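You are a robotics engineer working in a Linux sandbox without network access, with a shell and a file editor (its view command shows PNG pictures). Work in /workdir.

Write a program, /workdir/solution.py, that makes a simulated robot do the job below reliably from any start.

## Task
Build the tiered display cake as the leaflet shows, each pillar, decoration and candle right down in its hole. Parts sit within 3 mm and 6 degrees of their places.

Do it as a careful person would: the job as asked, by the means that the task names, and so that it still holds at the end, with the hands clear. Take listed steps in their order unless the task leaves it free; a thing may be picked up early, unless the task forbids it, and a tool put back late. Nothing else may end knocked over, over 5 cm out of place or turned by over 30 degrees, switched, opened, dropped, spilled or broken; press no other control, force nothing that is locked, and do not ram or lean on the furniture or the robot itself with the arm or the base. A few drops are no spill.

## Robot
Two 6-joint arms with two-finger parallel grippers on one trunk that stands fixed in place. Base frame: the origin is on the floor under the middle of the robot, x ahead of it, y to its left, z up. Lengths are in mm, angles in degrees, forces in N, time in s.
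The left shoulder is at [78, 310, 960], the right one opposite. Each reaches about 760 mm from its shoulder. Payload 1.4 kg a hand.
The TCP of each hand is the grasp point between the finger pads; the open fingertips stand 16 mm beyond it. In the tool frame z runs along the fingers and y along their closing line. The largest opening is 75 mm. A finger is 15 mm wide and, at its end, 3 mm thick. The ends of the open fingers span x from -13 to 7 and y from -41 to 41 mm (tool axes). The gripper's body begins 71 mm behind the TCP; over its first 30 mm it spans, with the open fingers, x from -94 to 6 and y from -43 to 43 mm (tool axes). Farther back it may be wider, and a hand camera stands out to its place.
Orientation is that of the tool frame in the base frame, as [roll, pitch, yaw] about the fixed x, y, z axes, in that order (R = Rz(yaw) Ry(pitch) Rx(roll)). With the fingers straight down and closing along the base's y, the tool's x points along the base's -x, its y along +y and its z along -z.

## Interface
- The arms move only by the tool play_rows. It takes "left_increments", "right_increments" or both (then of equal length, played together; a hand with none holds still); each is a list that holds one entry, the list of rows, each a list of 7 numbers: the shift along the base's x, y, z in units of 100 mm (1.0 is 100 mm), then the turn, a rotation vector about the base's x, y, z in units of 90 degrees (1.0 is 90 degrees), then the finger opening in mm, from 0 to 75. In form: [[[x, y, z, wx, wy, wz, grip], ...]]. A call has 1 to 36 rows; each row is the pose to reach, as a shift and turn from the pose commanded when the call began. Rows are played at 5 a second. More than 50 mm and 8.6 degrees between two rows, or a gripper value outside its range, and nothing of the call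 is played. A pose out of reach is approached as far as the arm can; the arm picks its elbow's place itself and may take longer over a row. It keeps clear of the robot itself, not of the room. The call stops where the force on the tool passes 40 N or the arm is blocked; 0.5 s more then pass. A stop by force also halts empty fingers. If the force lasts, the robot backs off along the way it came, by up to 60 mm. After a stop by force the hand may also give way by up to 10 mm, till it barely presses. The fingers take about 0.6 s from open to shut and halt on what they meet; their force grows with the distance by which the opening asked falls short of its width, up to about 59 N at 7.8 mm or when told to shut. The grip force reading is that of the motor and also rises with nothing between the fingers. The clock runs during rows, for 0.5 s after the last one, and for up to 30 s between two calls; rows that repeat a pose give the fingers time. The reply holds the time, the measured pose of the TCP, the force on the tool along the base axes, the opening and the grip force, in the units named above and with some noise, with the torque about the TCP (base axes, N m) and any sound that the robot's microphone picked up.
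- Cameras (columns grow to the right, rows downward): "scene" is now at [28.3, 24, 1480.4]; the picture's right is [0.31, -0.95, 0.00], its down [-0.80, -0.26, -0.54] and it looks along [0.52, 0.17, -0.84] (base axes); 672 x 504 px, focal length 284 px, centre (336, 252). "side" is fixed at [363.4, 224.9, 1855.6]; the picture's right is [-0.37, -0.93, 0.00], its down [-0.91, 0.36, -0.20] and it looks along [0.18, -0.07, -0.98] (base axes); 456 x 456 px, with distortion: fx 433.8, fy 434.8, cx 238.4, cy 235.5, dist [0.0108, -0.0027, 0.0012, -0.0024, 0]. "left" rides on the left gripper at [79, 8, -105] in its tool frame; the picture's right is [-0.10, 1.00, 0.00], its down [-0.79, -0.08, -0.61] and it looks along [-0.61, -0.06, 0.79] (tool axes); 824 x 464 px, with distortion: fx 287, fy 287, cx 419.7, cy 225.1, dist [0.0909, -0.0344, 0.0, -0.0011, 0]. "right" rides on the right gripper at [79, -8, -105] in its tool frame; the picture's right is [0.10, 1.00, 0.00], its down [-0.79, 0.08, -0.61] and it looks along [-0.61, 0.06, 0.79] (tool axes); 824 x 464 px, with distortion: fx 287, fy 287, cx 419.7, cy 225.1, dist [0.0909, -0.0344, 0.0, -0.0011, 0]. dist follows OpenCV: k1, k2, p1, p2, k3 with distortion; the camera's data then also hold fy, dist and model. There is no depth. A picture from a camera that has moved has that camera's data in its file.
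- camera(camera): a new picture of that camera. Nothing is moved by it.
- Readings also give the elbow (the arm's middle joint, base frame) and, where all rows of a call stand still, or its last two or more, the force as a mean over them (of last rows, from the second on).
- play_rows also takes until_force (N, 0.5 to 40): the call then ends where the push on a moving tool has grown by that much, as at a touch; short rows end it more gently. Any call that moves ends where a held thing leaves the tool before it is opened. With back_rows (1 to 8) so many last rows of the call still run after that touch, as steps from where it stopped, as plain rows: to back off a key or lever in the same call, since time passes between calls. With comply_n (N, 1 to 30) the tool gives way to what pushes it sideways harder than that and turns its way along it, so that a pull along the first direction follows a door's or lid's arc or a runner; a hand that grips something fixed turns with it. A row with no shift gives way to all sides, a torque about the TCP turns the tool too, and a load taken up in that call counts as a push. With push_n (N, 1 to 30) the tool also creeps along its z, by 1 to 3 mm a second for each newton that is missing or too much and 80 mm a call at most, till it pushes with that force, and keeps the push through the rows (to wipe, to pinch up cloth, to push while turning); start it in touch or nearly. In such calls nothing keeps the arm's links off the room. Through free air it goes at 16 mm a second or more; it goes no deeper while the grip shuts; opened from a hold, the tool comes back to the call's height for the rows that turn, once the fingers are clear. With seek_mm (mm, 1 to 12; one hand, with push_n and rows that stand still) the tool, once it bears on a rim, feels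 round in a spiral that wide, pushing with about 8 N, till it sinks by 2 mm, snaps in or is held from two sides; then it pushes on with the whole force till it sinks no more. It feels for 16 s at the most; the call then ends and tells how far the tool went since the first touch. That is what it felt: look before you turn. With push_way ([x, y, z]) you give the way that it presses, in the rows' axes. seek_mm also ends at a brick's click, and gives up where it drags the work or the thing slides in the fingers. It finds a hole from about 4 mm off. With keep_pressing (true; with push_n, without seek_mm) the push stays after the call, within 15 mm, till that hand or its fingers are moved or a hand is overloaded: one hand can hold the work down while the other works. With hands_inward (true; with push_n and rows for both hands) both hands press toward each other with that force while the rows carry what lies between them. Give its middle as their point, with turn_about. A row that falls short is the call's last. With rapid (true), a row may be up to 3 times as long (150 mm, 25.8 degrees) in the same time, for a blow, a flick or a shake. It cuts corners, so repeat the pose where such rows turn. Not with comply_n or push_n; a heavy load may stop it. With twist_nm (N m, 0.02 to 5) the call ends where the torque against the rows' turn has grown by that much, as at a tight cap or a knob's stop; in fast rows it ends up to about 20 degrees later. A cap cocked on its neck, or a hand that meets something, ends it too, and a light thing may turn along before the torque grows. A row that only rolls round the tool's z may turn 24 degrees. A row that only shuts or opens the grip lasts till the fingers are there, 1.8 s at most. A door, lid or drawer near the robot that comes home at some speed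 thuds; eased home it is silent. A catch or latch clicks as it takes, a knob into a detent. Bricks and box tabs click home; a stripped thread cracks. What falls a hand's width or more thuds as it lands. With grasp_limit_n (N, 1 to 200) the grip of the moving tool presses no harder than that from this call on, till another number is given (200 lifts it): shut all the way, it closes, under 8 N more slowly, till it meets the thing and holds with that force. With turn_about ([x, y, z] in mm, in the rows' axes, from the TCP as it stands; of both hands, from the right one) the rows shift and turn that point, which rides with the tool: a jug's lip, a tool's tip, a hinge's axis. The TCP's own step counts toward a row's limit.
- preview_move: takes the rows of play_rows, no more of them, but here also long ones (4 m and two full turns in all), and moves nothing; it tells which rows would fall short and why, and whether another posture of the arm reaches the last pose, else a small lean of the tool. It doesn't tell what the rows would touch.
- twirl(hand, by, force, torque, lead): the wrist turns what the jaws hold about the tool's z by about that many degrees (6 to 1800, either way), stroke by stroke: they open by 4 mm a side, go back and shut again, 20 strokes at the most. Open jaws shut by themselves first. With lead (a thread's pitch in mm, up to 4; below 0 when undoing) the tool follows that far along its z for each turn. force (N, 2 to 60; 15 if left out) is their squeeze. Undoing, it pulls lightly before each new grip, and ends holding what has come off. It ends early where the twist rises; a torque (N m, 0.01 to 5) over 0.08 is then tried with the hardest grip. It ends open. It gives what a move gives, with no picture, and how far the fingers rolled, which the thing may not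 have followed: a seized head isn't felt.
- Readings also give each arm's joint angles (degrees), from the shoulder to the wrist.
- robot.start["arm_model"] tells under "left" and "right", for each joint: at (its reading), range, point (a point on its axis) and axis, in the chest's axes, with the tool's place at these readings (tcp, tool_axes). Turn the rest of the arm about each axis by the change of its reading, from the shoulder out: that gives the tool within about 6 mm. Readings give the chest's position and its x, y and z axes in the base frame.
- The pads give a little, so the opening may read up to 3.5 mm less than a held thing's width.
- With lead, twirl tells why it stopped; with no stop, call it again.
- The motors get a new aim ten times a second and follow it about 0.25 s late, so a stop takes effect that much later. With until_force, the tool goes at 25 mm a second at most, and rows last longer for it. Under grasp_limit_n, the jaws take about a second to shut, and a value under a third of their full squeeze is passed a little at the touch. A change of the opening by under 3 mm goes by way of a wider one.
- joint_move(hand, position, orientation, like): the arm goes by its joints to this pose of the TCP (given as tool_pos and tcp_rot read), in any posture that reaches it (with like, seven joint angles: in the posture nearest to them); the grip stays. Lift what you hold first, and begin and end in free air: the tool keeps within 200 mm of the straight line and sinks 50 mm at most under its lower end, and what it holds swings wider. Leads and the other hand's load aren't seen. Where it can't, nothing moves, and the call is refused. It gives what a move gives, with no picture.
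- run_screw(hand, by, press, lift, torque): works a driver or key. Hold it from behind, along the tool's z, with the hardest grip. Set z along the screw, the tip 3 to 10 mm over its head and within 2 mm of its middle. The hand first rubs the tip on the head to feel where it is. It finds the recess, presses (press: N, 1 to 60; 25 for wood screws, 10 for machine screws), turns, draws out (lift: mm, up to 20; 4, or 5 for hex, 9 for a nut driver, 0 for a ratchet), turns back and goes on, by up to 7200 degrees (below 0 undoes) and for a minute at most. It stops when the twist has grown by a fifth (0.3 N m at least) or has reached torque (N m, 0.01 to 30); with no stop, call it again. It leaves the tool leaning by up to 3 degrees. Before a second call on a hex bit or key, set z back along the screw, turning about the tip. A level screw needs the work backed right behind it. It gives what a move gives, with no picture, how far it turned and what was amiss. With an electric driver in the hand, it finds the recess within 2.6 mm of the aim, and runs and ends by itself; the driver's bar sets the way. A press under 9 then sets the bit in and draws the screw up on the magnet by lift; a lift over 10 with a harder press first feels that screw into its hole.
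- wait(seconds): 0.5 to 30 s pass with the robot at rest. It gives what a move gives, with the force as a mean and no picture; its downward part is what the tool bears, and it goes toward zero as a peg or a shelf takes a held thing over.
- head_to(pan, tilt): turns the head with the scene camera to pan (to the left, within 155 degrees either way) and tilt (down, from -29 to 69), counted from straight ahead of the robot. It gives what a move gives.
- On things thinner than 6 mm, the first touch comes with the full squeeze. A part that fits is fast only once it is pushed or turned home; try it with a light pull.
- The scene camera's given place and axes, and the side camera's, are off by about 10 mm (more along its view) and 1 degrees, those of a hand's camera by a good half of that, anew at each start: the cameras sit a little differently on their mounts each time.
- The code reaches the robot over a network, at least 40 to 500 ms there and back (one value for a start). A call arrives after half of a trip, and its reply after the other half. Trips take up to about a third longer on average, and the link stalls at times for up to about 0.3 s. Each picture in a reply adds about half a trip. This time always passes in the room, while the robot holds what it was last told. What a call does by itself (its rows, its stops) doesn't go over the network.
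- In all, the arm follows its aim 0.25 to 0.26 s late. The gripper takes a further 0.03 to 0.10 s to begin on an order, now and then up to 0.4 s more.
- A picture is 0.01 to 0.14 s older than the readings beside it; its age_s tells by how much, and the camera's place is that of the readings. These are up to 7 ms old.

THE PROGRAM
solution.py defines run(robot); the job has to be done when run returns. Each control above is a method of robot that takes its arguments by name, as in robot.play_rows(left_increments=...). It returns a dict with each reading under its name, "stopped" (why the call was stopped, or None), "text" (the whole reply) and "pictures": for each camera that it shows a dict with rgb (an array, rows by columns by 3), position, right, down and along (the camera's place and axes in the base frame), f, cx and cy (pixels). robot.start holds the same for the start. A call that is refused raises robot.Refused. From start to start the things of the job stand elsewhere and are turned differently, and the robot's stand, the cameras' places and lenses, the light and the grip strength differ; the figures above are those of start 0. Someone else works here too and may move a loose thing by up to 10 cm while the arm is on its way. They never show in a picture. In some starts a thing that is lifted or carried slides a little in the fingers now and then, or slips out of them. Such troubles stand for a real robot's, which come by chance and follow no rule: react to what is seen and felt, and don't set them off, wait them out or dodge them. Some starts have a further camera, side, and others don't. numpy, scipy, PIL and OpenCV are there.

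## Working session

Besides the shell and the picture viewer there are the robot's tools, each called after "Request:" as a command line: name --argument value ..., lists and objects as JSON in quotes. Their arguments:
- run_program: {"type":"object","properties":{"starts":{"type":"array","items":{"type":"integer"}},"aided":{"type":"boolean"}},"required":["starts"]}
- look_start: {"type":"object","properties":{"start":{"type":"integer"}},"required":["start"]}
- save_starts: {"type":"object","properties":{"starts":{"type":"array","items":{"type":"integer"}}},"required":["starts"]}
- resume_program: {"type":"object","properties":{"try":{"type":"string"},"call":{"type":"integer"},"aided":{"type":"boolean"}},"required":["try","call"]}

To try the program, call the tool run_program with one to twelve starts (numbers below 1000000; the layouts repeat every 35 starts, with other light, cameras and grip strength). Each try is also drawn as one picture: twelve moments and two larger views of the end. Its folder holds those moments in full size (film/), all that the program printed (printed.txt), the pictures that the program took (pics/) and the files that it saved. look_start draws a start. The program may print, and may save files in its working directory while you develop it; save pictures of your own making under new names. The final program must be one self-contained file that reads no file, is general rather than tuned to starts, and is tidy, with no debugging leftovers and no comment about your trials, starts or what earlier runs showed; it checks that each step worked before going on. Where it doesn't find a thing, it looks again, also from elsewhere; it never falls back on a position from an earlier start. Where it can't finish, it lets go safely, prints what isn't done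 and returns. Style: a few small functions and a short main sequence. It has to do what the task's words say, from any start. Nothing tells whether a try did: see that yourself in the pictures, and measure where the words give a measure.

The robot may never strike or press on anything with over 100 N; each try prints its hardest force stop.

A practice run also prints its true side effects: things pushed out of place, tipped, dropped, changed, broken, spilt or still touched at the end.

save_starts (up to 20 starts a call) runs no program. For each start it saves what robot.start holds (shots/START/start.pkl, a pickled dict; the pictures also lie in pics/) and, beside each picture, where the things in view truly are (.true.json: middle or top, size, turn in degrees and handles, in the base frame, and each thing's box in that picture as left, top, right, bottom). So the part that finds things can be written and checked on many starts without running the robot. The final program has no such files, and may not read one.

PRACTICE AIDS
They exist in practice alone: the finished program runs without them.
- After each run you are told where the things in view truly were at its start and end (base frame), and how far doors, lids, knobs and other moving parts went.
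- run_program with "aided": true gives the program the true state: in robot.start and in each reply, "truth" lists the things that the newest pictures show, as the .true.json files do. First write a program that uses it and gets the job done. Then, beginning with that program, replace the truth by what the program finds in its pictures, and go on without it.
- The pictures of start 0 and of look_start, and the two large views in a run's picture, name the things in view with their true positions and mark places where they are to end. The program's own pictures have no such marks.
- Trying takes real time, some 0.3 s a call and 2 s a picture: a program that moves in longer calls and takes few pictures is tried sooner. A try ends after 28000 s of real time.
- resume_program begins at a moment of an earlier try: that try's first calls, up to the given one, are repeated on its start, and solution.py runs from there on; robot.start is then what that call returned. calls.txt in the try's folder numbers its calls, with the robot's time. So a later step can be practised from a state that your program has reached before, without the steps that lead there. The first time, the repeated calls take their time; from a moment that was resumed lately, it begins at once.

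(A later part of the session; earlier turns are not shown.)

```bash
cd /workdir; cat src/h_plan.py src/i_pick.py src/j_place.py
```

```text
# ---------------------------------------------------------------- choosing a grasp

LEANS = np.arange(10, 76, 5)
HEADINGS = np.arange(0, 360, 7.5)
HOVER = 5.0         # how far a peg's tip stands over its hole while it is lined up
CHANCE = np.random.default_rng(0)


@dataclass
class Grasp:
    arm: Arm
    part: Thing
    hold: np.ndarray        # the tool in the part's frame
    room: float
    score: float


@dataclass
class Plan:
    arm: Arm
    part: Thing
    parent: Thing
    seat: np.ndarray        # the part in its new parent's frame
    tilt: float             # how far it is tipped about its lower end on its way in


def grasp_on(kind, heading, lean):
    return tool_pose(kind.grip * UP, heading, lean) @ pose(-np.array(kind.pinch))


@lru_cache
def all_grasps(kind):
    return np.array([[grasp_on(kind, heading, lean) for heading in HEADINGS] for lean in LEANS])


def wide_open(kind):
    return min(75, kind.width + 20)


def just_open(kind):
    return min(75, kind.width + 7)


def rate(world, arm, part, tools, gap, lifts, variety):
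    """The hand's clearance and the ease of its posture, for a table of tool poses on a part."""
    solids = solids_of(world.standing(but=part.family())) + [TRUNK]
    room, ease = np.full((2, *tools.shape[:2]), -99.0)
    for row, frames in enumerate(tools):
        fine = [column for column, tool in enumerate(frames)
                if arm.slack(shifted(tool, lifts[-1] * UP)) > 4 and arm.slack(tool) > 4]
        if fine:
            room[row, fine] = np.min([clearance(arm.clouds([shifted(tool, lift * UP) for tool in frames[fine]], gap), solids)
                                      for lift in lifts], 0)
        for column, tool in zip(fine, frames[fine]):
            joints, _, slack = arm.solve(tool)
            ease[row, column] = min(slack, 30) / 8 - abs(joints[4]) / 50 - abs(angle_between(tool[:3, 2], -UP) - 42) / 25
    return room, ease + room.clip(max=20) / 4 + CHANCE.normal(0, variety, tools.shape[1])


def rate_at_place(world, arm, part, seat, holds, variety):
    """Rates a table of holds at a part's place; it counts for a hold if the hand's camera sees the hole."""
    kind = part.kind
    room, ease = rate(world, arm, part, seat @ holds, just_open(kind), (min(8, kind.peg / 2), kind.peg + HOVER + 3), variety)
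    eyes = (shifted(seat, (kind.peg + HOVER) * UP) @ holds @ arm.camera)[..., :3, 3].reshape(-1, 3)
    mouth = apply(seat, (kind.bottom + kind.peg + 2) * UP)
    return room, ease + 4 * ~hidden(mouth, eyes, model_of(world.standing())).reshape(room.shape)


def worth_of(room):
    return 3 * room.clip(max=6) + room.clip(max=14)


def fitting(kind, turns):
    """Which of these turns leave a part right for its place."""
    return turns % 180 == 0 if kind.period else np.ones(turns.shape, bool)


def best_grasp(world, parts, seat, variety):
    """The arm, part and hold with the most room, both at the part and at its place."""
    kind, grasps = parts[0].kind, []
    allowed = fitting(kind, HEADINGS[:, None] - HEADINGS)
    if kind is HEART:
        allowed &= fitting(kind, HEADINGS)[:, None]     # gripped square, it lines itself up between the pads
    for arm in world.arms:
        there, ease_there = rate_at_place(world, arm, parts[0], seat, all_grasps(kind), variety)
        for part in parts:
            here, ease_here = rate(world, arm, part, part.frame @ all_grasps(kind), wide_open(kind), (4, part.sunk + 8), variety)
            room = np.where(allowed, np.minimum(here[:, :, None], there[:, None, :]), -99)
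            score = worth_of(room) + ease_here[:, :, None] + ease_there[:, None, :]
            lean, first, second = np.unravel_index(score.argmax(), score.shape)
            grasps.append(Grasp(arm, part, all_grasps(kind)[lean, first], room[lean, first, second], score.max()))
            grasps[-1].note = (LEANS[lean], wrapped(HEADINGS[first]), wrapped(HEADINGS[second]), here[lean, first], there[lean, second])  # DEV
    return max(grasps, key=lambda grasp: grasp.score)


def tipped_hold(part, tilt):
    """The tool in the frame of an upright part, if the part that it holds is in truth tipped about its lower end."""
    hold, tip = inverse(part.local), part.kind.bottom * UP
    return pose(tip, tilt * hold[:3, 1]) @ pose(-tip) @ hold


def best_plan(world, part, parent, seat, variety):
    """Turns a held part, and tips it a little if need be, so that the hand has most room at its place."""
    tilts = np.array([0] if part.kind.stand else [0, 4, -4, 8, -8])
    turns = [upright((0, 0, 0), turn) for turn in HEADINGS[fitting(part.kind, HEADINGS)]]
    holds = np.array([[turn @ tipped_hold(part, tilt) for turn in turns] for tilt in tilts])
    room, ease = rate_at_place(world, part.parent, part, parent.frame @ seat, holds, variety)
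    row, column = np.unravel_index((worth_of(room) + ease - 1.5 * abs(tilts)[:, None]).argmax(), room.shape)
    LOG('SEATING', tilts[row], wrapped(bearing((parent.frame @ seat @ holds[row, column])[:3, 2])), room[row, column], room[0].max())
    if room[row, column] < -3:
        raise Trouble(f'the hand has no room to put in the {part.kind.name}')
    return Plan(part.parent, part, parent, seat @ turns[column], tilts[row])


def working_place(world, cake):
    """Where the cake is within easy reach, safely on the table and clear of the racks."""
    x = max(world.table_edge + 105, 455)
    places = [np.array([x, y, cake.frame[2, 3]]) for y in cake.frame[1, 3] + np.arange(-120, 121, 10)]
    rim, others = circle(36) * 118 - 60 * UP, solids_of(world.standing(but=cake.family()))

    def worth(place):
        way = [pose(spot) for spot in np.linspace(origin(cake.frame), place, 6)[1:]]
        room = clearance(clouds(way, rim), others, 50, floor=0)
        return min(room.min(), 15) * 5 + room[-1] - abs(place[1] - 190) / 8
    return max(places, key=worth)



# ---------------------------------------------------------------- picking up

ARM_DOUBT = spread(2, 0.7, 0.7)


def in_its_place(part):
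    return spread(0.6, 0.2 if part.kind.stand else 1.5, 0.7)


def in_the_hand(arm, part, slide=1.0, depth=0.25):
    """How a held part may have slid and swung between the pads; depth is along the hand camera's view."""
    view = unit((part.kind.pinch - origin(arm.camera)) * (1, 0, 1))
    axes = np.kron(np.eye(2), arm.frame[:3, :3] @ np.c_[np.cross((0, 1, 0), view), (0, 1, 0), view])
    doubt = np.diag(np.array([2 * slide, 0.5, depth, 1.2, 3 * slide, 1.2]) ** 2)
    return carried(axes @ doubt @ axes.T, arm.frame @ pose(part.kind.pinch), part.frame)


def locate(world, arm, part, slip, turn):
    """Sights what a part stands in, and then the part itself."""
    shot = sight(world, arm, part.root, slip, turn)
    if part.parent:
        adjust(world, {arm: shot}, [part.root, part], {arm: ARM_DOUBT, part: in_its_place(part)}, (5, 3.5, 2.5, 2))


def stands_as_planned(world, grasp):
    """Looks at the part from well above; tells whether it stands where it was thought to."""
    arm, part, before = grasp.arm, grasp.part, grasp.part.frame
    rest(world, world.other(arm))
    travel(world, arm, above(world, arm, part.frame @ grasp.hold, 110, 70))
    sight(world, arm, part.root, 11, 6)
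    return length(origin(part.frame) - origin(before)) < 12


def find_in_hand(world, part, shots):
    """Finds a held part anew, in case it has slid or swung between the pads."""
    arm, before, stereo = part.parent, part.frame, len(shots) > 1
    pinch, closing = apply(arm.frame, part.kind.pinch), arm.frame[:3, 1]
    turns = [*np.outer((5, -5), np.cross(closing, before[:3, 2])), *np.outer((10, -10, 20, -20, 32, -32), closing)]
    slid = slide_onto(shots[arm], part.kind.model, before, in_the_hand(arm, part, 3), world.screens([part]), 30)
    best, best_frame = FAIR_SHARE, before
    for start in [before, slid] + [pose(pinch, turn) @ pose(-pinch) @ before for turn in turns]:
        part.correct(start)
        doubts = {part: in_the_hand(arm, part, 1.5, 3 if stereo else 0.25)}
        matches = np.concatenate([*adjust(world, shots, [part], doubts, (10, 7, 5, 3.5, 2.5, 2)).values()])
        share = matches.sum() / max(len(matches), 45) - 0.1 * (start is not before)
        LOG('     try', step_between(before, part.frame), share, len(matches))
        if share > best:
            best, best_frame = share, part.frame
        if best > (0.75 if stereo else 0.62):
            break
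    part.correct(best_frame)
    LOG('  in hand', len(shots), step_between(before, part.frame), best)


def holds(arm, kind):
    return -5 < arm.gap - kind.width < 4


def take_hold(world, arm, part, hold):
    """Closes the hand on a part, with the tool at this pose in the part's frame."""
    kind = part.kind
    over = kind.top - kind.grip + 22

    def tool(lift):
        return arm.tipped(shifted(part.frame @ hold, lift * UP), apply(part.frame, kind.grip * UP) + lift * UP)

    arm.grip(wide_open(kind))
    travel(world, arm, tool(over + 10))
    locate(world, arm, part, 7, 3)
    arm.follow(straight_path(arm.frame, tool(over), 8) + straight_path(tool(over), tool(4), 10))
    locate(world, arm, part, 3, 1)
    arm.settle(tool(0), within=1.2)
    LOG(' grasp miss', step_between(part.frame @ hold, arm.frame))
    before = arm.frame
    arm.grip(0, grasp_limit_n=kind.squeeze)
    LOG(' gripped', kind.name, arm.gap, step_between(before, arm.frame), arm.reply[arm.side + '_finger_force'])
    if not holds(arm, kind):
        let_go(arm, kind)
        raise Lost(part)


def let_go(arm, kind):
    arm.grip(max(just_open(kind), arm.gap + 6))
    arm.move(via(arm, arm.frame, arm.frame[2, 3] + kind.top - kind.grip + 22, 0), pace=8)


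def pick(world, grasp):
    arm, part = grasp.arm, grasp.part
    rest(world, world.other(arm))
    take_hold(world, arm, part, grasp.hold)
    rise = part.sunk + 15
    if part.root is not world.cake:
        part.source = part.parent, part.local
    part.put(part.frame, arm)
    part.local = shifted(part.local, (0, -apply(part.local, part.kind.grip * UP)[1], 0))
    top = arm.tipped(shifted(arm.frame, rise * UP), origin(part.frame) + rise * UP)
    arm.move(top, pace=6)
    LOG(' lifted', arm.gap, step_between(top, arm.frame), np.array(arm.reply[arm.side + '_contact_force']))
    find_in_hand(world, part, {arm: arm.look()})


# ---------------------------------------------------------------- putting in place

# Only the holes in its top show how the pink tier is turned; a white pillar shows best against the table.
VIEWING_ANGLES = {PINK_TIER: (35, 45), PILLAR: (22, 35)}


def seat_of(plan, lift=0.0):
    return shifted(plan.parent.frame @ plan.seat, lift * UP)


def tool_for(plan, lift):
    """The tool's pose with the held part this far over its seat."""
    seat = seat_of(plan, lift)
    return plan.arm.tipped(seat @ tipped_hold(plan.part, plan.tilt), apply(seat, plan.part.kind.bottom * UP))


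def tip_offset(plan):
    """Where the part's lower end is, counted from where it belongs."""
    tip = plan.part.kind.bottom * UP
    return apply(plan.part.frame, tip) - apply(seat_of(plan), tip)


def viewpoints(helper, target, downs):
    """Poses within reach from which a hand's camera looks down on a point at these angles."""
    for turn, down, far, skew in product(range(-45, 46, 15), downs, (220, 280, 350, 430), (0, -20, 20)):
        heading = bearing(target - helper.base) + turn
        eye = apply(upright(target, heading) @ pose(turn=(0, down, 0)), (-far, 0, 0))
        frame = tool_pose(eye, heading + skew, 72 - down) @ pose(-origin(helper.camera))
        if helper.slack(frame) > 10:
            yield frame


def side_view(world, plan, lift, variety):
    """A pose from which the other hand's camera sees the part this far over its seat, across the first one's view."""
    arm, helper, kind = plan.arm, world.other(plan.arm), plan.part.kind
    tool, hovering = tool_for(plan, lift), seat_of(plan, lift)
    target = apply(hovering, kind.bottom * UP)
    frames = list(viewpoints(helper, target, VIEWING_ANGLES.get(kind, (10, 22, 35))))
    if not frames:
        return None
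    cloud = helper.clouds(frames)
    first_arm = arm.solids(tool_for(plan, 0)) + arm.solids(tool_for(plan, kind.peg + 60))
    clear = ((clearance(cloud, solids_of(world.standing()) + [(inverse(hovering), kind.solids), TRUNK], 40) > 30)
             & (clearance(cloud, first_arm, 60) > 48))
    marks = apply(hovering, [(x, y, z) for x, y, _ in 5 * circle(4) for z in np.linspace(kind.bottom, kind.top, 5)])
    screens = moved(hand_solids(arm.gap), tool) + model_of(world.standing())

    def worth(frame):
        eye = origin(frame @ helper.camera)
        across = np.cross(unit(target - eye), unit(target - origin(tool @ arm.camera)))
        return length(across) * np.mean(~hidden(eye, marks, screens)) ** 2 * 500 / (length(target - eye) + 200)
    worths = np.array([worth(frame) if free else 0 for frame, free in zip(frames, clear)])
    LOG(' side view', lift, len(frames), worths.max())
    if worths.max() < 0.2:
        return None
    return frames[(worths * CHANCE.normal(1, variety / 8, len(frames))).argmax()]


def align(world, plan, shots):
    """Roughly aligns the arms with the cake; drops the helper's picture if it does not agree."""
    arm, part, root = plan.arm, plan.part, plan.parent.root
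    find_in_hand(world, part, {arm: shots[arm]})
    agreed = [each for each, shot in shots.items() if agree(world, each, shot, root, 10, 3, leading=each is arm)]
    if not agreed:
        raise Lost(root)
    if arm not in agreed:
        doubt = carried(spread(8, 2, 3), arm.frame, part.frame)
        found = fit_widely(shots[agreed[0]], part.kind.model, part.frame, doubt, world.screens([part]), 35)
        LOG('  held by helper', step_between(part.frame, found.frame), found.share, found.count)
        if found.share < GOOD_SHARE or not arm.may_be_at(found.frame @ inverse(part.local)):
            raise Lost(root)
        arm.correct(found.frame @ inverse(part.local))
    return {each: shot for each, shot in shots.items() if each is arm or each in agreed}


def refine(world, plan, shots):
    """Fits the arms, the held part and its place to the pictures; tells whether all of them fit well."""
    arm, part, parent, root = plan.arm, plan.part, plan.parent, plan.parent.root
    stereo = any(len(visible_outline(shot, model_of([part]), world.screens([part]))[0]) > 25
                 for each, shot in shots.items() if each is not arm)
    doubts = {each: ARM_DOUBT for each in shots} | {part: in_the_hand(arm, part, depth=2 if stereo else 0.25)}
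    if parent is not root:
        doubts[parent] = in_its_place(parent)
    before = part.local
    matches = adjust(world, shots, [*dict.fromkeys([root, parent, part])], doubts)
    if any(refuted(matches[each, part], GOOD_SHARE) for each in shots):
        part.local = before
        return False
    return not any(refuted(np.r_[matches[each, root], matches[each, parent]], GOOD_SHARE) for each in shots)


def watch(world, plan, eyes, afresh=False):
    """Measures the held part and its place with these arms' cameras; tells whether they were seen well."""
    shots = {each: each.look() for each in eyes}
    well = not afresh and refine(world, plan, shots)
    if not well:
        if not afresh: LOG('POOR')
        shots = align(world, plan, shots)
        well = refine(world, plan, shots)
    if not well:
        LOG('POOR')
        find_in_hand(world, plan.part, shots)
        well = refine(world, plan, shots)
    LOG(' tip', tip_offset(plan), 'tilt', step_between(seat_of(plan), plan.part.frame)[3:], well)
    return well


def line_up(world, plan, eyes):
    """Brings the part's lower end right over its hole."""
    arm, kind = plan.arm, plan.part.kind
    aim = (kind.peg + HOVER) * UP - arm.drift(apply(seat_of(plan), kind.bottom * UP)) * HOVER
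    for _ in range(5):
        arm.settle(shifted(tool_for(plan, aim[2]), aim * (1, 1, 0)))
        watch(world, plan, eyes)
        miss = length((tip_offset(plan) - aim) * (1, 1, 0.3))
        if miss < 1.2:
            return
    if miss > 3:
        raise Trouble(f'the {kind.name} could not be brought over its place')


def lowest_lift(world, plan):
    """How far over its seat the part is when it is about to jam, or the opening fingers to touch something."""
    peg = plan.part.kind.peg
    lifts = np.arange(max(0, peg - 64 / max(1, abs(plan.tilt))), peg - 3)
    cloud = clouds([tool_for(plan, lift) for lift in lifts], hand_points(just_open(plan.part.kind), plan.arm.side))
    clear = clearance(cloud, solids_of(world.standing())) > 1
    return lifts[clear.argmax()] if clear.any() else lifts[-1]


def is_in(plan, lift):
    """Whether the part's lower end is in its hole, and no farther than this over its seat."""
    off = tip_offset(plan)
    return off[2] < min(lift, plan.part.kind.peg - 3) and length(off[:2]) < 4


def insert(world, plan, eyes):
    """Lowers the part into its hole; tells whether it went in."""
    arm, peg = plan.arm, plan.part.kind.peg
    line_up(world, plan, eyes)
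    arm.dip(HOVER + 10)
    watch(world, plan, eyes)
    if is_in(plan, peg):
        lift = lowest_lift(world, plan)
        arm.move(tool_for(plan, lift), pace=5)
        for enough in (lift + 4, max(lift + 4, 0.6 * peg)):
            arm.settle(tool_for(plan, lift), within=2, tries=1)
            watch(world, plan, eyes)
            if is_in(plan, enough):
                return True
    arm.move(tool_for(plan, peg + HOVER + 3), pace=6)
    return False


def check_seat(world, plan, eyes):
    """Makes sure that the part which was let go sits right down in its place."""
    part, shots = plan.part, {each: each.look() for each in eyes}
    for place_doubt, tilt, reaches in (((1, 1, 3), 2.5, (8, 5, 3.5, 2.5, 2)), ((4, 4, 12), 8, (30, 22, 15, 10, 7, 5, 3, 2))):
        part.correct(seat_of(plan))
        doubts = {each: ARM_DOUBT for each in eyes} | {part: spread(place_doubt, tilt / (2.5 if part.kind.stand else 1), 4)}
        matches = adjust(world, shots, [part.root, part], doubts, reaches)
        off, seen = step_between(seat_of(plan), part.frame), np.concatenate([matches[each, part] for each in eyes])
        LOG('SEATED', part.kind.name, seen.mean() if len(seen) else -1, len(seen), off)
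        if not refuted(seen, GOOD_SHARE):
            break
    if refuted(seen):
        raise Fallen(part)
    if off[2] > 2.5 or length(off[:2]) > 3 or length(off[3:5]) > 5:
        raise Trouble(f'the {part.kind.name} does not sit right')
    part.correct(seat_of(plan))


def place(world, part, parent, seat, variety):
    plan = best_plan(world, part, parent, seat, variety)
    arm, helper, kind = plan.arm, world.other(plan.arm), part.kind
    for lift in (kind.peg + HOVER, kind.peg + 60):
        view = side_view(world, plan, lift, variety)
        if view is not None:
            break
    travel(world, arm, via(arm, tool_for(plan, max(lift, kind.peg + 25)), 0, 0))
    eyes = [arm] if view is None else [arm, helper]
    if helper in eyes:
        travel(world, helper, view)
    if not watch(world, plan, eyes, afresh=True) and variety < 0.5:
        raise Trouble(f'the {kind.name} was not seen well over its place')
    arm.move(tool_for(plan, kind.peg + HOVER + 5), pace=8)
    if not any(insert(world, plan, eyes) for _ in range(3)):
        raise Trouble(f'the {kind.name} did not go into its place')
    plan.seat = seat
    part.put(seat_of(plan), parent)
    let_go(arm, kind)
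    check_seat(world, plan, eyes)
```

```bash
cd /workdir; cat src/k_shift.py src/l_recover.py src/z_main.py w/dev.py
```

```text
# ---------------------------------------------------------------- shifting the cake

SLIDING = 3.0       # N


def draw_near(world, attempt):
    """Draws the large tier within easy reach, by the bell in its middle."""
    arm, cake, bell = world.left, world.cake, world.cake.children[0]
    goal = working_place(world, cake)
    hold = inverse(bell.frame) @ pose(origin(bell.frame)) @ grasp_on(BELL, bearing(goal - arm.base), 40 + 2 * attempt)
    rest(world, world.right)
    take_hold(world, arm, bell, hold)
    try:
        for _ in range(3):
            way, start = (goal - origin(cake.frame)) * (1, 1, 0), arm.frame
            if length(way) < 8:
                break
            arm.follow(straight_path(start, shifted(start, way), 6), SLIDING * unit(way) - UP)
            arm.move(arm.frame)
            cake.correct(shifted(cake.frame, (origin(arm.frame) - origin(start)) * (1, 1, 0)))
            sight(world, arm, cake, 8, 4)
            LOG('DRAWN', origin(cake.frame), yaw_of(cake.frame), 'goal', goal)
    finally:
        let_go(arm, BELL)
    if length(goal - origin(cake.frame)) > 20:
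        raise Trouble('the large tier could not be drawn near')


def pushing_pose(cake, heading):
    """Both open fingertips touch the large tier's side."""
    return tool_pose(apply(upright(origin(cake.frame), heading), (-90, 0, -20)), heading, 47) @ pose((4.7, 0, -16))


def level(heading):
    return upright((0, 0, 0), heading)[:3, 0]


def pushing_heading(arm, cake, way):
    """The heading nearest to the way at which the arm gets behind the cake."""
    def cost(heading):
        behind = shifted(pushing_pose(cake, heading), -25 * level(heading))
        frames = [shifted(behind, rise * UP) for rise in (0, 50, 100, 150)]
        room = clearance(arm.clouds(frames), [TRUNK], floor=0).min()
        return abs(wrapped(heading - bearing(way))) + 10 * max(0, 20 - min(map(arm.slack, frames)), 30 - room)
    return min(np.arange(-60, 61, 5.0), key=cost)


def push_once(world, arm, cake):
    """Pushes the cake one stroke toward where it stood."""
    heading = pushing_heading(arm, cake, origin(world.home) - origin(cake.frame))
    travel(world, arm, shifted(pushing_pose(cake, heading), -25 * level(heading)))
    sight(world, arm, cake, 12, 5)
    way, start = origin(world.home) - origin(cake.frame), pushing_pose(cake, heading)
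    skew = wrapped(bearing(way) - heading)
    ahead = level(heading + np.clip(skew, -12, 12))
    stroke = np.clip(way @ ahead, 0, 90 if abs(skew) < 25 else 60)
    arm.move(shifted(start, -6 * level(heading)), pace=10)
    arm.follow(straight_path(arm.frame, shifted(start, stroke * ahead), 5), SLIDING * ahead)
    cake.correct(shifted(cake.frame, (origin(arm.frame) - origin(start)) @ ahead * ahead))
    arm.move(shifted(arm.frame, -25 * level(heading)), pace=10)
    sight(world, arm, cake, 12, 10)
    LOG('PUSHED', heading, origin(cake.frame), yaw_of(cake.frame), 'home', origin(world.home), yaw_of(world.home))


def push_home(world, attempt):
    """Pushes the finished cake back to where it stood."""
    rest(world, world.right)
    world.left.grip(75)
    for _ in range(4):
        if length(origin(world.home) - origin(world.cake.frame)) < 18 + 5 * attempt:
            return
        push_once(world, world.left, world.cake)
    raise Trouble('the cake is not back where it stood')


# ---------------------------------------------------------------- after a mishap

def back_off(world, arm):
    """Lifts a hand out of whatever it is close to."""
    if clearance(arm.clouds([arm.frame]), solids_of(world.standing()))[0] < 25:
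        arm.move(via(arm, arm.frame, arm.frame[2, 3] + 50, 0), pace=8)


def clear_hands(world):
    for arm in world.arms:
        back_off(world, arm)
    for arm in sorted(world.arms, key=lambda arm: len(arm.children)):
        rest(world, arm)


def free_arm(world, place):
    """The empty hand that is nearest to a place."""
    return min(world.arms, key=lambda arm: (len(arm.children), length(place - arm.base)))


def free_spot(world, part):
    """A pose on the table for a held part, where it and the hand are clear of all else."""
    arm, hold = part.parent, inverse(part.local)
    places = box_corners(world.table_edge + np.arange(80, 400, 40), np.arange(-200, 600, 40), [TABLE_TOP - part.kind.bottom])
    frames = [upright(place, bearing(place - arm.base) - bearing(hold[:3, 2])) for place in places]
    room = clearance(arm.clouds([frame @ hold for frame in frames]), solids_of(world.standing()), 60, floor=0)
    return frames[np.minimum(room, [arm.slack(frame @ hold) for frame in frames]).argmax()]


def set_down(world, part, frame):
    """Lowers a held part onto the table and lets go of it."""
    arm = part.parent
    tool = frame @ inverse(part.local)
    travel(world, arm, via(arm, tool, tool[2, 3] + 40, 0))
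    arm.move(shifted(tool, -2 * UP), pace=5)
    part.put(frame, None)
    if part not in world.things:
        world.things.append(part)
    let_go(arm, part.kind)


def put_back(world, part):
    """Returns a held part to where it was taken from."""
    rack, spot = part.source
    if not rack:
        return set_down(world, part, spot)
    shallow = shifted(spot, UP * max(0, -spot[2, 3] - part.kind.peg))
    place(world, part, rack, shallow, 1)
    part.local = spot


def find_fallen(world, part):
    raise Trouble(f'a fallen {part.kind.name} was not found')


def recover(world, mishap):
    """Gets the hands clear, and finds again what was lost."""
    clear_hands(world)
    if isinstance(mishap, Lost):
        thing = mishap.thing.root
        find_again(world, free_arm(world, origin(thing.frame)), thing)
    if isinstance(mishap, Fallen):
        find_fallen(world, mishap.part)
    clear_hands(world)


def persist(world, step, *arguments, tries=7):
    """Attempts a step, recovering from each mishap; tells whether it worked."""
    mishap = None
    for attempt in range(tries):
        try:
            if mishap:
                recover(world, mishap)
            step(world, attempt, *arguments)
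            return True
        except (Trouble, world.robot.Refused) as trouble:
            LOG('TROUBLE', trouble)
            CHECK(world, 'trouble')
            mishap = trouble
    print('Not done:', mishap)
    return False


# ---------------------------------------------------------------- the job

LEAFLET = {BELL: 1, PILLAR: 4, ROSE: 4, PINK_TIER: 1, SMALL_TIER: 1, HOLDER: 4, CANDLE: 4, HEART: 1}


def prepare(world, attempt):
    for arm in world.arms:
        calibrate(arm)
        arm.follow(joint_path(arm, arm.frame, resting_pose(arm)))
    world.things = []
    things = [world.cake, Thing(PINK_TIER), Thing(SMALL_TIER), full_rack(HIGH_RACK), full_rack(LOW_RACK)]
    margin = table_margin(survey(world, things), origin(world.cake.frame))
    LOG('SURVEY', *[np.r_[origin(t.frame)[:2], yaw_of(t.frame)] for t in things], margin)
    for arm in (world.right, world.left):
        rest(world, world.other(arm))
        find_bias(world, arm, world.cake)
    world.home = world.cake.frame
    world.table_edge = world.home[0, 3] - margin
    CHECK(world, 'prepared')


def occupants(parent, kind, spot):
    return [child for child in parent.children if child.kind is kind and length(origin(child.local)[:2] - spot[:2]) < 15]


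def empty_places(world, kind):
    """The places on the cake that still lack a part of this kind, the farthest first."""
    places = [(parent, spot) for parent in world.cake.family() for spot in parent.kind.places.get(kind, ())
              if not occupants(parent, kind, spot)]
    return sorted(places, key=lambda place: -length(apply(place[0].frame, place[1]) - world.left.base))


def fetch(world, kind, parent, spot, variety):
    """Picks up a part for this place; one that sits badly there is taken out again."""
    parts = occupants(parent, kind, spot) or [thing for thing in world.standing()
                                              if thing.kind is kind and thing.root is not world.cake]
    if not parts:
        raise Trouble(f'no {kind.name} is left')
    for _ in range(2):
        grasp = best_grasp(world, parts, parent.frame @ pose(spot), variety)
        LOG('PLAN', kind.name, grasp.arm.side, np.array(grasp.note), origin(grasp.part.frame))
        if grasp.room < -5:
            raise Lost(grasp.part, 'is out of reach')
        if stands_as_planned(world, grasp):
            break
    pick(world, grasp)


def install(world, attempt, kind, parent, spot):
    """Takes a part to its place; after two misses it is put back and taken anew."""
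    variety = min(attempt / 2, 2)
    if world.held() and attempt % 2 == 0:
        put_back(world, world.held()[0])
    if not world.held():
        fetch(world, kind, parent, spot, variety)
    place(world, world.held()[0], parent, pose(spot), variety)


def build(world):
    """Follows the leaflet; tells whether it came to its end."""
    for kind in LEAFLET:
        for parent, spot in empty_places(world, kind):
            if not persist(world, install, kind, parent, spot):
                return False
            CHECK(world, kind.name)
            if kind is BELL:
                persist(world, draw_near)
                CHECK(world, 'drawn')
    return True


def finish(world, attempt):
    """Lets go of whatever is still held, and takes both hands away."""
    for part in world.held():
        if attempt < 2:
            put_back(world, part)
        else:
            set_down(world, part, free_spot(world, part))
    clear_hands(world)


def report(world):
    for kind, count in LEAFLET.items():
        missing = count - sum(thing.kind is kind for thing in world.cake.family())
        if missing:
            print(f'Not on the cake: {missing} x {kind.name}')


def run(robot):
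    world = START(robot)
    if (world.things or persist(world, prepare, tries=2)) and build(world):
        persist(world, push_home, tries=3)
    persist(world, finish, tries=4)
    report(world)
    CHECK(world, 'END')

import pickle, time, base64, os, traceback
_T0=time.time(); _C=[0]; _CLK=[0]
def LOG(*a):
    with np.printoptions(suppress=True,precision=1,linewidth=200,floatmode='fixed'): print(*[('%.2f'%x if isinstance(x,float) else x) for x in a],file=open('log.txt','a'))
_N=[0]
def SEEN(shot,model,screens,name,at):
    _N[0]+=1; pix=visible_outline(shot,model,screens)[1]
    pickle.dump(dict(name=name,rgb=cv2.imencode('.jpg',shot.rgb.astype(np.uint8)[...,::-1],[1,97])[1],frame=shot.frame,focal=shot.focal,centre=shot.centre,dist=shot.dist,pix=pix,frames=[at]),open('seen%04d.pkl'%_N[0],'wb')); LOG('      #%d'%_N[0])
class _Counted:
    def __init__(s,r): s.r=r; s.start=r.start; s.Refused=r.Refused
    def __getattr__(s,n):
        def f(**k):
            _C[0]+=1; out=getattr(s.r,n)(**k); _CLK[0]=out.get('time_s',_CLK[0])
            if out.get('stopped'): LOG('STOPPED',_C[0],out['stopped'])
            if n=='play_rows' and 'short by' in out['text']: LOG('SHORT',_C[0],[l for l in out['text'].splitlines() if 'short by' in l])
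            for l in out['text'].splitlines():
                if n!='preview_move' and any(w in l.lower() for w in ('sound','heard','thud','click')): LOG('SOUND',_C[0],l)
            if out.get('truth'): print(repr((_C[0],k.get('camera'),out['truth'])),file=open('truth.txt','a'))
            return out
        return f
_KINDS=lambda:{k.name:k for k in globals().values() if isinstance(k,Kind)}
def CHECK(world,name):
    keep=[world.robot]+[getattr(a,'reply',None) for a in world.arms]
    class P(pickle.Pickler):
        def persistent_id(s,o):
            if isinstance(o,Kind): return ('kind',o.name)
            if o is world.robot: return ('robot',)
            if isinstance(o,type) and o.__name__ in ('World','Arm','Thing'): return ('class',o.__name__)
    for a in world.arms: vars(a).pop('reply',None)
    P(open('state%04d.pkl'%_C[0],'wb')).dump((_C[0],world)); LOG('CHECK',name,'call',_C[0],'sim',_CLK[0],'real %.0f cpu %.0f'%(time.time()-_T0,time.process_time()))
    for a,r in zip(world.arms,keep[1:]): a.reply=r
RESUME=None
def START(robot):
    robot=_Counted(robot)
    if not RESUME: return World(robot)
    import io
    class U(pickle.Unpickler):
        def persistent_load(s,i): return robot if i[0]=='robot' else _KINDS()[i[1]] if i[0]=='kind' else globals()[i[1]]
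    _C[0],W=U(io.BytesIO(base64.b64decode(RESUME))).load(); return W
```

```bash
cd /workdir; cat w/sum.sh w/log.sh w/ins.sh w/resume.sh; cat w/lib.py w/cases.py w/show.py w/zoom.py w/ed.py; ls runs | tail -12; ls runs/034_start70 | grep -v seen | head -60
```

```text
#!/bin/bash
# sum.sh RUNPREFIX : notable events per start
for d in /workdir/runs/$1*; do b=$(basename $d); echo "== $b: $(grep -c SEATED $d/log.txt) seated; $(grep CHECK $d/log.txt | tail -1)"; /workdir/w/log.sh $b | awk '/^PLAN/{p=$2 $3; n++} /TROUBLE|STOP|SHORT|SOUND|PUSHED|DRAWN|implaus/{print " " n " " p ": " $0}' | cut -c1-170 | head -${2:-14}; done
#!/bin/bash
# log.sh RUN : log with picture numbers joined to their lines
d=$(ls -d /workdir/runs/$1 2>/dev/null || ls -d /workdir/runs/$1* | tail -1); awk '/^      #/{printf " %s",$1; next}{printf "%s%s",(NR>1?"\n":""),$0}END{print ""}' $d/log.txt | sed 's/  */ /g; s/\[ /[/g'
#!/bin/bash
# ins.sh RUN : per placement, the tips
/workdir/w/log.sh $1 | awk '/^PLAN/{printf "\n%s\n",substr($0,1,60)} /^ tip/{sub(/ tilt.*/,""); sub(/ tip /,""); printf "%s",$0} /TROUBLE|POOR/{printf " %s ",$1} /SEATED/{printf " OK"}'; echo
#!/bin/bash
# resume.sh RUN CALL [extra]: build with that state
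cd /workdir; w/build.sh $3; python3 - "$1" "$2" <<'PY'
import sys,glob,base64
f=sorted(glob.glob('/workdir/runs/%s*'%sys.argv[1]))[0]+'/state%04d.pkl'%int(sys.argv[2])
s=open('/workdir/solution.py').read().replace('RESUME=None','RESUME=%r'%base64.b64encode(open(f,'rb').read())); open('/workdir/solution.py','w').write(s)
PY
import glob,json,pickle,sys,os,time
_src=''.join(open(f).read() for f in sorted(glob.glob('/workdir/src/[a-y]_*.py')))
exec(compile(_src,'src','exec'),globals())
from scipy.optimize import least_squares
np.set_printoptions(suppress=True,linewidth=200,precision=2)
def load(path):
    c=json.load(open(path[:-4]+'.json')); c['rgb']=cv2.imread(path)[...,::-1].copy()
    for k in ('position','right','down','along'): c[k]=np.array(c[k],float)
    return c
def draw(shot,pts,box=None,sc=3,cols=((0,255,0),(255,0,255),(0,255,255),(255,255,0)),rot=True,label=None):
    """pts: list of pixel arrays; box in upright coordinates"""
    im=np.clip(shot.rgb,0,255).astype(np.uint8)[...,::-1]
    if rot: im=im[::-1,::-1]; pts=[shot.size-1-p for p in pts]
    if box is None:
        a=np.vstack(pts); box=[*np.maximum(a.min(0)-15,0).astype(int),*np.minimum(a.max(0)+15,shot.size).astype(int)]
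    im=cv2.resize(np.ascontiguousarray(im[box[1]:box[3],box[0]:box[2]]),None,fx=sc,fy=sc,interpolation=cv2.INTER_CUBIC)
    for k,p in enumerate(pts):
        for u in (p-box[:2]+.5)*sc-.5: cv2.circle(im,tuple(int(v) for v in np.round(u*8)),8 if sc>=2 else 5,cols[k%len(cols)],-1,cv2.LINE_AA,3)
    if label: cv2.putText(im,str(label),(3,14),0,0.5,(0,255,255),1)
    return im
def sheet(ims,out='/workdir/w/a.png',width=1800):
    rows=[[]]; w=0
    for i in ims:
        i=i[:,:width]
        if w+i.shape[1]>width: rows.append([]); w=0
        rows[-1].append(i); w+=i.shape[1]
    R=[]
    for r in rows:
        h=max(i.shape[0] for i in r); x=np.hstack([np.pad(i,((0,h-i.shape[0]),(0,0),(0,0))) for i in r]); R.append(x)
    W=max(x.shape[1] for x in R)
    cv2.imwrite(out,np.vstack([np.pad(x,((0,0),(0,W-x.shape[1]),(0,0))) for x in R]))
def tool_of(rep,side):
    T=pose(rep[side+'_tool_pos']); T[:3,:3]=Rotation.from_euler('xyz',rep[side+'_tcp_rot'],degrees=True).as_matrix(); return T
EYES=pickle.load(open('/workdir/w/eyes.pkl','rb'))
def hshot(e,start,side=None):
    side=side or e.get('side','left'); T=tool_of(e['rep'],side); s=Shot(e['pic'],T@EYES[start,side]); s.tool=T; s.gap=e['rep'][side+'_finger_gap']; s.hand=moved(hand_solids(s.gap),T); return s
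def fshot(path,start,gap=75):
    """from a saved picture file"""
    p=load(path); side='left' if 'left' in os.path.basename(path) else 'right'
    st=pickle.load(open(f'/workdir/shots/{start}/start.pkl','rb')); C=inverse(tool_of(st,side))@camera_pose(st['pictures'][side])
    T=camera_pose(p)@inverse(C); s=Shot(p,T@EYES[start,side]); s.tool=T; s.gap=gap; s.hand=moved(hand_solids(gap),T); return s
def truth(start):
    return json.load(open(f'/workdir/shots/{start}/pics/000_scene.true.json'))
from scipy.spatial import cKDTree
def side_view(shot,F,z0,z1,rr,sc=7,gain=1.0):
    e=apply(inverse(F),shot.eye); u=unit(np.array([-e[1],e[0],0]))
    zs=np.arange(z1,z0,-1/sc); rs=np.arange(-rr,rr,1/sc)
    pts=zs[:,None,None]*UP+rs[None,:,None]*u
    pix=shot.project(apply(F,pts.reshape(-1,3))).reshape(len(zs),len(rs),2).astype(np.float32)
    im=np.clip(cv2.remap(shot.rgb,pix,None,cv2.INTER_CUBIC)*gain,0,255).astype(np.uint8)[...,::-1].copy(); o=im.copy()
    for z in range(int(np.ceil(z0/5))*5,int(z1),5):
        y=int(round((z1-z)*sc)); cv2.line(o,(0,y),(im.shape[1],y),(255,255,0),1)
    for r in range(-int(rr/5)*5,int(rr)+1,5):
        x=int(round((r+rr)*sc)); cv2.line(o,(x,0),(x,im.shape[0]),(255,255,0) if r else (0,255,255),1)
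    im=cv2.addWeighted(im,.75,o,.25,0)
    for z in range(int(np.ceil(z0/10))*10,int(z1),10): cv2.putText(im,str(z),(0,int((z1-z)*sc)),0,.4,(0,255,255),1)
    cv2.putText(im,'el %d'%np.degrees(np.arctan2(e[2]-(z0+z1)/2,np.hypot(*e[:2]))),(25,12),0,.4,(0,255,255),1)
    return im
def refine(build,x0,sig,shots,frames,doubt=spread(3,1,1),reaches=(4,3,2,2,2),names=None):
    """joint fit of shape parameters and poses"""
    x=np.array(x0,float); n=len(x); G=list(frames); frames=list(frames); sig=np.broadcast_to(sig,n).astype(float); m=len(shots)
    for reach in reaches:
        N=n+6*m; H=np.zeros((N,N)); g=np.zeros(N); H[:n,:n]=np.diag(1/sig**2); g[:n]=(x0-x)/sig**2; res=[]
        M=build(x); MP=[build(x+0.08*np.eye(n)[k]) for k in range(n)]
        for i,(sh,F) in enumerate(zip(shots,frames)):
            scr=getattr(sh,'hand',())
            pts,pix,nor,col=visible_outline(sh,moved(M,F),scr); off,st=find_edges(sh,pix,nor,col,reach)
            J=np.zeros((len(pts),N)); J[:,n+6*i:n+6*i+6]=np.einsum('nik,ni->nk',pixel_jacobian(sh,pts,pix,F),nor)
            for k in range(n):
                _,p2,n2,_=visible_outline(sh,moved(MP[k],F),scr); d,j=cKDTree(np.c_[p2,n2*3]).query(np.c_[pix,nor*3])
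                J[:,k]=np.where(d<3,np.clip(((p2[j]-pix)*unit(nor+n2[j])).sum(1)/0.08,-6,6),0)
            w=np.clip((st-3)/12,0,1)/(1+(off/(reach/3))**2)**2; res.append(off[st>6])
            H+=J.T@(J*w[:,None]); g+=J.T@(w*off); s=slice(n+6*i,n+6*i+6); D=np.linalg.inv(doubt); H[s,s]+=D; g[s]+=D@step_between(F,G[i])
        d=np.linalg.solve(H,g); x=x+d[:n]; frames=[nudged(F,d[n+6*i:n+6*i+6]) for i,F in enumerate(frames)]
    sd=np.sqrt(np.diag(np.linalg.inv(H)))[:n]
    print('median res %.2f'%np.median(abs(np.concatenate(res))),' '.join(f'{names[k] if names else k}={x[k]:.1f}({sd[k]:.1f})' for k in range(n)))
    return x,frames
def kept(run):
    out={}
    for e in pickle.load(open(glob.glob(f'/workdir/runs/{run}*')[0]+'/shots.pkl','rb')):
        s=Shot(e['pic'],e['tool']@e['camera']); s.tool=e['tool']; s.gap=e['gap']; s.hand=moved(hand_solids(s.gap),s.tool); s.side=e['side']; out[e['name']]=s
    return out
def LOG(*a): print(*a)
def SEEN(*a): pass
def CHECK(*a): pass
def rundir(r): return f'/workdir/runs/{r}' if os.path.isdir(f'/workdir/runs/{r}') else sorted(glob.glob(f'/workdir/runs/{r}*'))[-1]
def seen(r,n):
    e=pickle.load(open(rundir(r)+'/seen%04d.pkl'%n,'rb')); rgb=cv2.imdecode(e['rgb'],1)[...,::-1]
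    s=Shot(dict(rgb=rgb,f=e['focal'][0],fy=e['focal'][1],cx=e['centre'][0],cy=e['centre'][1],dist=e['dist']),e['frame']); s.pix=e['pix']; s.name=e['name']; s.frames=e['frames']; return s
"""test cases: pictures with a known world"""
from lib import *
import re
KINDS={k.name:k for k in list(globals().values()) if isinstance(k,Kind)}
def restore(path):
    class U(pickle.Unpickler):
        def persistent_load(s,i): return None if i[0]=='robot' else KINDS[i[1]] if i[0]=='kind' else globals()[i[1]]
    st=U(open(path,'rb')).load()
    if isinstance(st,tuple): return st[1]
    for d in st['arms']: d.update(bias=np.zeros(6),angles=arm_joints(d['base'],d['reading'])[0])
    W=World.__new__(World); W.robot=None; W.arms=[]
    for d in st['arms']:
        a=Arm.__new__(Arm); vars(a).update(d,robot=None,children=[]); W.arms.append(a)
    W.left,W.right=W.arms=tuple(W.arms); every=[Thing(KINDS[n]) for n,_,_ in st['things']]
    for t,(n,l,p) in zip(every,st['things']):
        t.local=l; t.parent=None if p is None else getattr(W,p) if isinstance(p,str) else every[p]
        if t.parent: t.parent.children.append(t)
    W.things=[every[i] for i in st['roots']]; vars(W).update(st['rest']); return W
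def cases(prefix):
    for d in sorted(glob.glob(f'/workdir/runs/{prefix}*')):
        L=open(d+'/log.txt').read().splitlines()
        for i,l in enumerate(L):
            if l.startswith('SEATED') and L[i+1].startswith('CHECK') and L[i-2].strip().startswith('#'):
                call=int(re.search(r'call (\d+)',L[i+1]).group(1)); adj=L[i-3]
                for k,m in enumerate(re.finditer(r'([lr])/large tier ([\d.]+)',adj)):
                    if float(m.group(2))>0.55:
                        W=restore(d+'/state%04d.pkl'%call); n=int(L[i-2+k].strip()[1:])
                        yield os.path.basename(d),n,W,(W.left if m.group(1)=='l' else W.right),seen(os.path.basename(d),n),k==0
def state(run,name,k=0):
    L=[l for l in open(rundir(run)+'/log.txt') if l.startswith('CHECK '+name)]
    return restore(rundir(run)+'/state%04d.pkl'%int(re.search(r'call (\d+)',L[k]).group(1)))
"""show.py run scale n1 n2 ... ; n suffixed with f = full frame, p = no overlay"""
from lib import *
r,sc=sys.argv[1],float(sys.argv[2]); ims=[]
for a in sys.argv[3:]:
    n=int(a.rstrip('fpw')); s=seen(r,n); full='f' in a or not len(s.pix); box=[0,0,*s.size] if full else None
    if not full:
        p=s.size-1-s.pix; m=45 if 'w' in a else 15; box=[*np.maximum(p.min(0)-m,0).astype(int),*np.minimum(p.max(0)+m,s.size).astype(int)]
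    k=0.6 if full else min(sc,620/(box[2]-box[0]),520/(box[3]-box[1]))
    ims.append(draw(s,[] if 'p' in a else [s.pix[::2]],box,k,label=f'{n} {s.name}'))
sheet(ims,width=1500)
"""zoom.py run halfsize_mm n... : crop round the part frame"""
from lib import *
r,h=sys.argv[1],float(sys.argv[2]); ims=[]
for a in sys.argv[3:]:
    n=int(a.rstrip('p')); s=seen(r,n); at=origin(s.frames[0]); c=s.size-1-s.project(at)[0]; m=h*s.focal[0]/((at-s.eye)@s.frame[:3,2])
    box=[*np.maximum(c-m,0).astype(int),*np.minimum(c+m,s.size).astype(int)]
    ims.append(draw(s,[] if 'p' in a else [s.pix[::2]],box,370/(2*m),label=f'{n} {s.name}'))
sheet(ims,width=1500)
def sub(f,a,b,n=1):
    f='/workdir/src/'+f.replace('.py','')+'.py'; s=open(f).read(); assert s.count(a)>=1,(f,a); open(f,'w').write(s.replace(a,b) if n==0 else s.replace(a,b,n))
def between(f,a,b,new):
    f='/workdir/src/'+f.replace('.py','')+'.py'; s=open(f).read(); i=s.index(a); j=s.index(b,i) if b else len(s); open(f,'w').write(s[:i]+new+s[j:])
033_start66
033_start67
033_start68
033_start69
034_start60
034_start61
034_start62
034_start63
034_start64
034_start68
034_start70
034_start71
calls.txt
film
film.png
log.txt
pics
printed.txt
solution.py
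state0025.pkl
state0062.pkl
state0075.pkl
state0105.pkl
state0136.pkl
state0173.pkl
state0206.pkl
state0240.pkl
state0279.pkl
state0315.pkl
state0352.pkl
state0392.pkl
state0395.pkl
state0401.pkl
state0407.pkl
state0413.pkl
state0419.pkl
state0426.pkl
state0432.pkl
state0433.pkl
truth.txt
```

```bash
cd /workdir; w/sum.sh 034 2>&1 | cut -c1-260 | head -80
```

```text
== 034_start60: 20 seated; CHECK END call 781 sim 2166.10 real 2409 cpu 339
 1 bellleft: DRAWN [453.7 185.3 822.0] -7.38 goal [455.0 185.8 822.0]
 12 smalltier: TROUBLE the small tier is not where it was
 13 smalltier: TROUBLE the small tier is not where it was
 24 heartleft: PUSHED -40.00 [489.7 171.3 822.0] -9.98 home [567.0 169.0 822.0] -7.29
 24 heartleft: PUSHED 0.00 [562.0 166.8 822.0] -14.15 home [567.0 169.0 822.0] -7.29
== 034_start61: 20 seated; CHECK END call 777 sim 2076.30 real 2338 cpu 347
 2 bellleft: DRAWN [454.0 190.8 822.0] 1.15 goal [455.0 190.9 822.0]
 24 heartleft: PUSHED -35.00 [507.6 178.9 822.0] 7.11 home [615.7 174.4 822.0] 1.12
 24 heartleft: PUSHED 0.00 [590.9 174.0 822.0] 1.94 home [615.7 174.4 822.0] 1.12
 24 heartleft: PUSHED 0.00 [610.4 172.6 822.0] 1.39 home [615.7 174.4 822.0] 1.12
== 034_start62: 20 seated; CHECK END call 844 sim 2423.00 real 2684 cpu 374
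 2 bellleft: DRAWN [456.8 147.1 822.0] 2.79 goal [455.0 147.1 822.0]
 12 smalltier: TROUBLE the small tier is not where it was
 19 candleleft: TROUBLE the large tier is not where it was
 23 heartleft: PUSHED -40.00 [497.6 132.1 822.0] 4.26 home [590.7 177.5 822.0] 1.13
 23 heartleft: PUSHED 30.00 [575.2 167.6 822.0] -0.80 home [590.7 177.5 822.0] 1.13
 23 heartleft: PUSHED 35.00 [588.2 173.8 822.0] -0.70 home [590.7 177.5 822.0] 1.13
== 034_start63: 20 seated; CHECK END call 839 sim 2267.20 real 2487 cpu 342
 2 bellleft: DRAWN [459.0 180.8 822.0] -4.62 goal [455.0 180.4 822.0]
 24 heartleft: PUSHED -40.00 [515.8 150.0 822.0] -8.40 home [562.1 151.2 822.0] -3.93
 24 heartleft: PUSHED 0.00 [559.2 148.3 822.0] -13.68 home [562.1 151.2 822.0] -3.93
== 034_start64: 20 seated; CHECK END call 856 sim 2333.50 real 2778 cpu 386
 2 bellleft: DRAWN [457.5 165.7 822.0] 2.37 goal [455.0 167.0 822.0]
 22 candleleft: TROUBLE the candle did not go into its place
 23 heartleft: PUSHED -40.00 [496.3 152.3 822.0] 4.66 home [576.9 167.1 822.0] 2.44
 23 heartleft: PUSHED 10.00 [574.8 161.8 822.0] 7.13 home [576.9 167.1 822.0] 2.44
== 034_start68: 20 seated; CHECK END call 859 sim 2745.00 real 2908 cpu 350
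 1 bellleft: DRAWN [475.9 146.6 822.0] 3.76 goal [473.6 147.0 822.0]
 23 heartleft: SHORT 850 ["left hand out of reach, approached as far as the arm can: row 14 (row 14: the arm would meet the robot's body; short by 11.0 mm and 1.0 degrees
 23 heartleft: TROUBLE the left hand found no free way
 23 heartleft: PUSHED -10.00 [556.8 142.7 822.0] 2.95 home [572.6 148.5 822.0] 3.83
== 034_start70: 10 seated; CHECK END call 433 sim 1207.30 real 1303 cpu 212
 2 bellleft: DRAWN [453.4 191.4 822.0] -4.28 goal [455.0 191.9 822.0]
 13 smalltier: TROUBLE the small tier is not where it was
 14 smalltier: TROUBLE the small tier is not where it was
 15 smalltier: TROUBLE the small tier is not where it was
 16 smalltier: TROUBLE the small tier is not where it was
 17 smalltier: TROUBLE the small tier is not where it was
 18 smalltier: TROUBLE the small tier is not where it was
 19 smalltier: TROUBLE the small tier is not where it was
== 034_start71: 20 seated; CHECK END call 775 sim 2020.40 real 2317 cpu 337
 2 bellleft: DRAWN [473.4 144.9 822.0] -4.58 goal [473.2 144.3 822.0]
 22 heartleft: SHORT 759 ["left hand out of reach, approached as far as the arm can: row 14 (row 14: the arm would meet the robot's body; short by 8.0 mm and 0.0 degrees)
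 22 heartleft: TROUBLE the left hand found no free way
 22 heartleft: PUSHED -15.00 [524.7 130.9 822.0] -3.20 home [583.2 166.0 822.0] -5.01
 22 heartleft: PUSHED 30.00 [580.8 157.7 822.0] -3.45 home [583.2 166.0 822.0] -5.01
```

```bash
cd /workdir; w/log.sh 034_start70 | awk '/^PLAN small/{c++} c>=1 && c<=2' | cut -c1-200 | head -50; echo; w/log.sh 034_start62 | grep -B14 -A12 "TROUBLE the large" | cut -c1-220
```

```text
PLAN small tier left [55.0 -30.0 -15.0 20.0 26.2] [664.9 -32.7 785.0]
 travel right [230.0 -530.0 1050.0] rise 0 0 spare 12.0 [30.0 30.0] 27
 travel left [596.2 5.2 974.1] rise 0 0 spare 3.0 [18.5 30.0] 13
 sight left small tier [0.0 0.0 0.0 0.0 0.0 0.0] share 0.00 0 #134
TROUBLE the small tier is not where it was
CHECK trouble call 395 sim 1029.50 real 1178 cpu 192
 travel left [230.0 530.0 1050.0] rise 0 0 spare 0.6 [30.0 30.0] 29
 travel right [497.8 -97.7 1016.0] rise 0 0 spare 12.0 [30.0 30.0] 24
 sight right small tier [-16.8 -16.1 -0.6 -0.9 0.7 0.2] share 0.91 216
 travel right [230.0 -530.0 1050.0] rise 0 0 spare 12.0 [30.0 30.0] 24
PLAN small tier left [55.0 -45.0 -15.0 20.0 26.2] [650.9 -45.3 785.0]
 travel left [584.3 -4.3 974.1] rise 30 0 spare 7.8 [30.0 25.8] 30
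 sight left small tier [0.0 0.0 0.0 0.0 0.0 0.0] share 0.00 0 #135
TROUBLE the small tier is not where it was
CHECK trouble call 401 sim 1057.60 real 1197 cpu 195
 travel left [230.0 530.0 1050.0] rise 30 0 spare 12.0 [25.2 30.0] 30
 travel right [487.8 -106.7 1016.0] rise 0 0 spare 12.0 [30.0 30.0] 23
 sight right small tier [-0.2 -1.4 0.6 0.1 -0.2 0.1] share 0.91 217
 travel right [230.0 -530.0 1050.0] rise 0 0 spare 12.0 [30.0 30.0] 23

 settle [0.7 -0.6 -0.9 0.0 -0.0 0.0]
 grasp miss [0.7 -0.6 -0.9 0.0 -0.0 0.0]
 gripped candle 6.90 [-0.2 -0.2 0.3 -0.1 0.1 -0.1] 26.00
 lifted 6.90 [-1.0 0.1 -1.4 0.1 0.1 -0.1] [-1.2 0.8 -1.6]
 try [-0.1 -0.3 0.0 -0.3 0.1 0.0] 0.58 74
 try [3.7 -5.1 9.9 -3.6 -2.5 0.0] 0.69 56
 in hand 1 [3.7 -5.1 9.9 -3.6 -2.5 0.0] 0.69
SEATING 0 4.61 7.32 7.32
 side view 15.00 126 0.17
 side view 70 94 0.17
 travel left [487.0 163.8 1062.4] rise 0 0 spare 5.3 [23.3 30.0] 17
 try [-0.3 0.1 -0.4 0.1 0.2 0.0] 0.75 57
 in hand 1 [-0.3 0.1 -0.4 0.1 0.2 0.0] 0.75
 sight left large tier [-0.7 3.4 -5.8 0.5 -0.3 -0.0] share 0.98 47
TROUBLE the large tier is not where it was
CHECK trouble call 631 sim 1818.10 real 1967 cpu 299
 travel left [230.0 530.0 1050.0] rise 0 0 spare 12.0 [30.0 30.0] 21
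 travel right [330.1 30.0 1081.0] rise 0 0 spare 10.0 [30.0 28.0] 26
 sight right large tier [-0.9 -3.9 -0.3 -0.0 -0.3 0.1] share 0.93 1012
 travel right [230.0 -530.0 1050.0] rise 0 0 spare 11.9 [29.9 30.0] 26
SEATING 0 4.56 7.65 7.65
 side view 15.00 128 0.17
 side view 70 99 0.17
 travel left [484.6 160.1 1062.7] rise 0 0 spare 12.0 [30.0 30.0] 21
 try [-0.6 0.1 -0.9 0.1 0.4 0.0] 0.76 58
 in hand 1 [-0.6 0.1 -0.9 0.1 0.4 0.0] 0.76
 sight left large tier [0.3 5.0 -4.7 0.5 -0.5 -0.0] share 0.94 84
```

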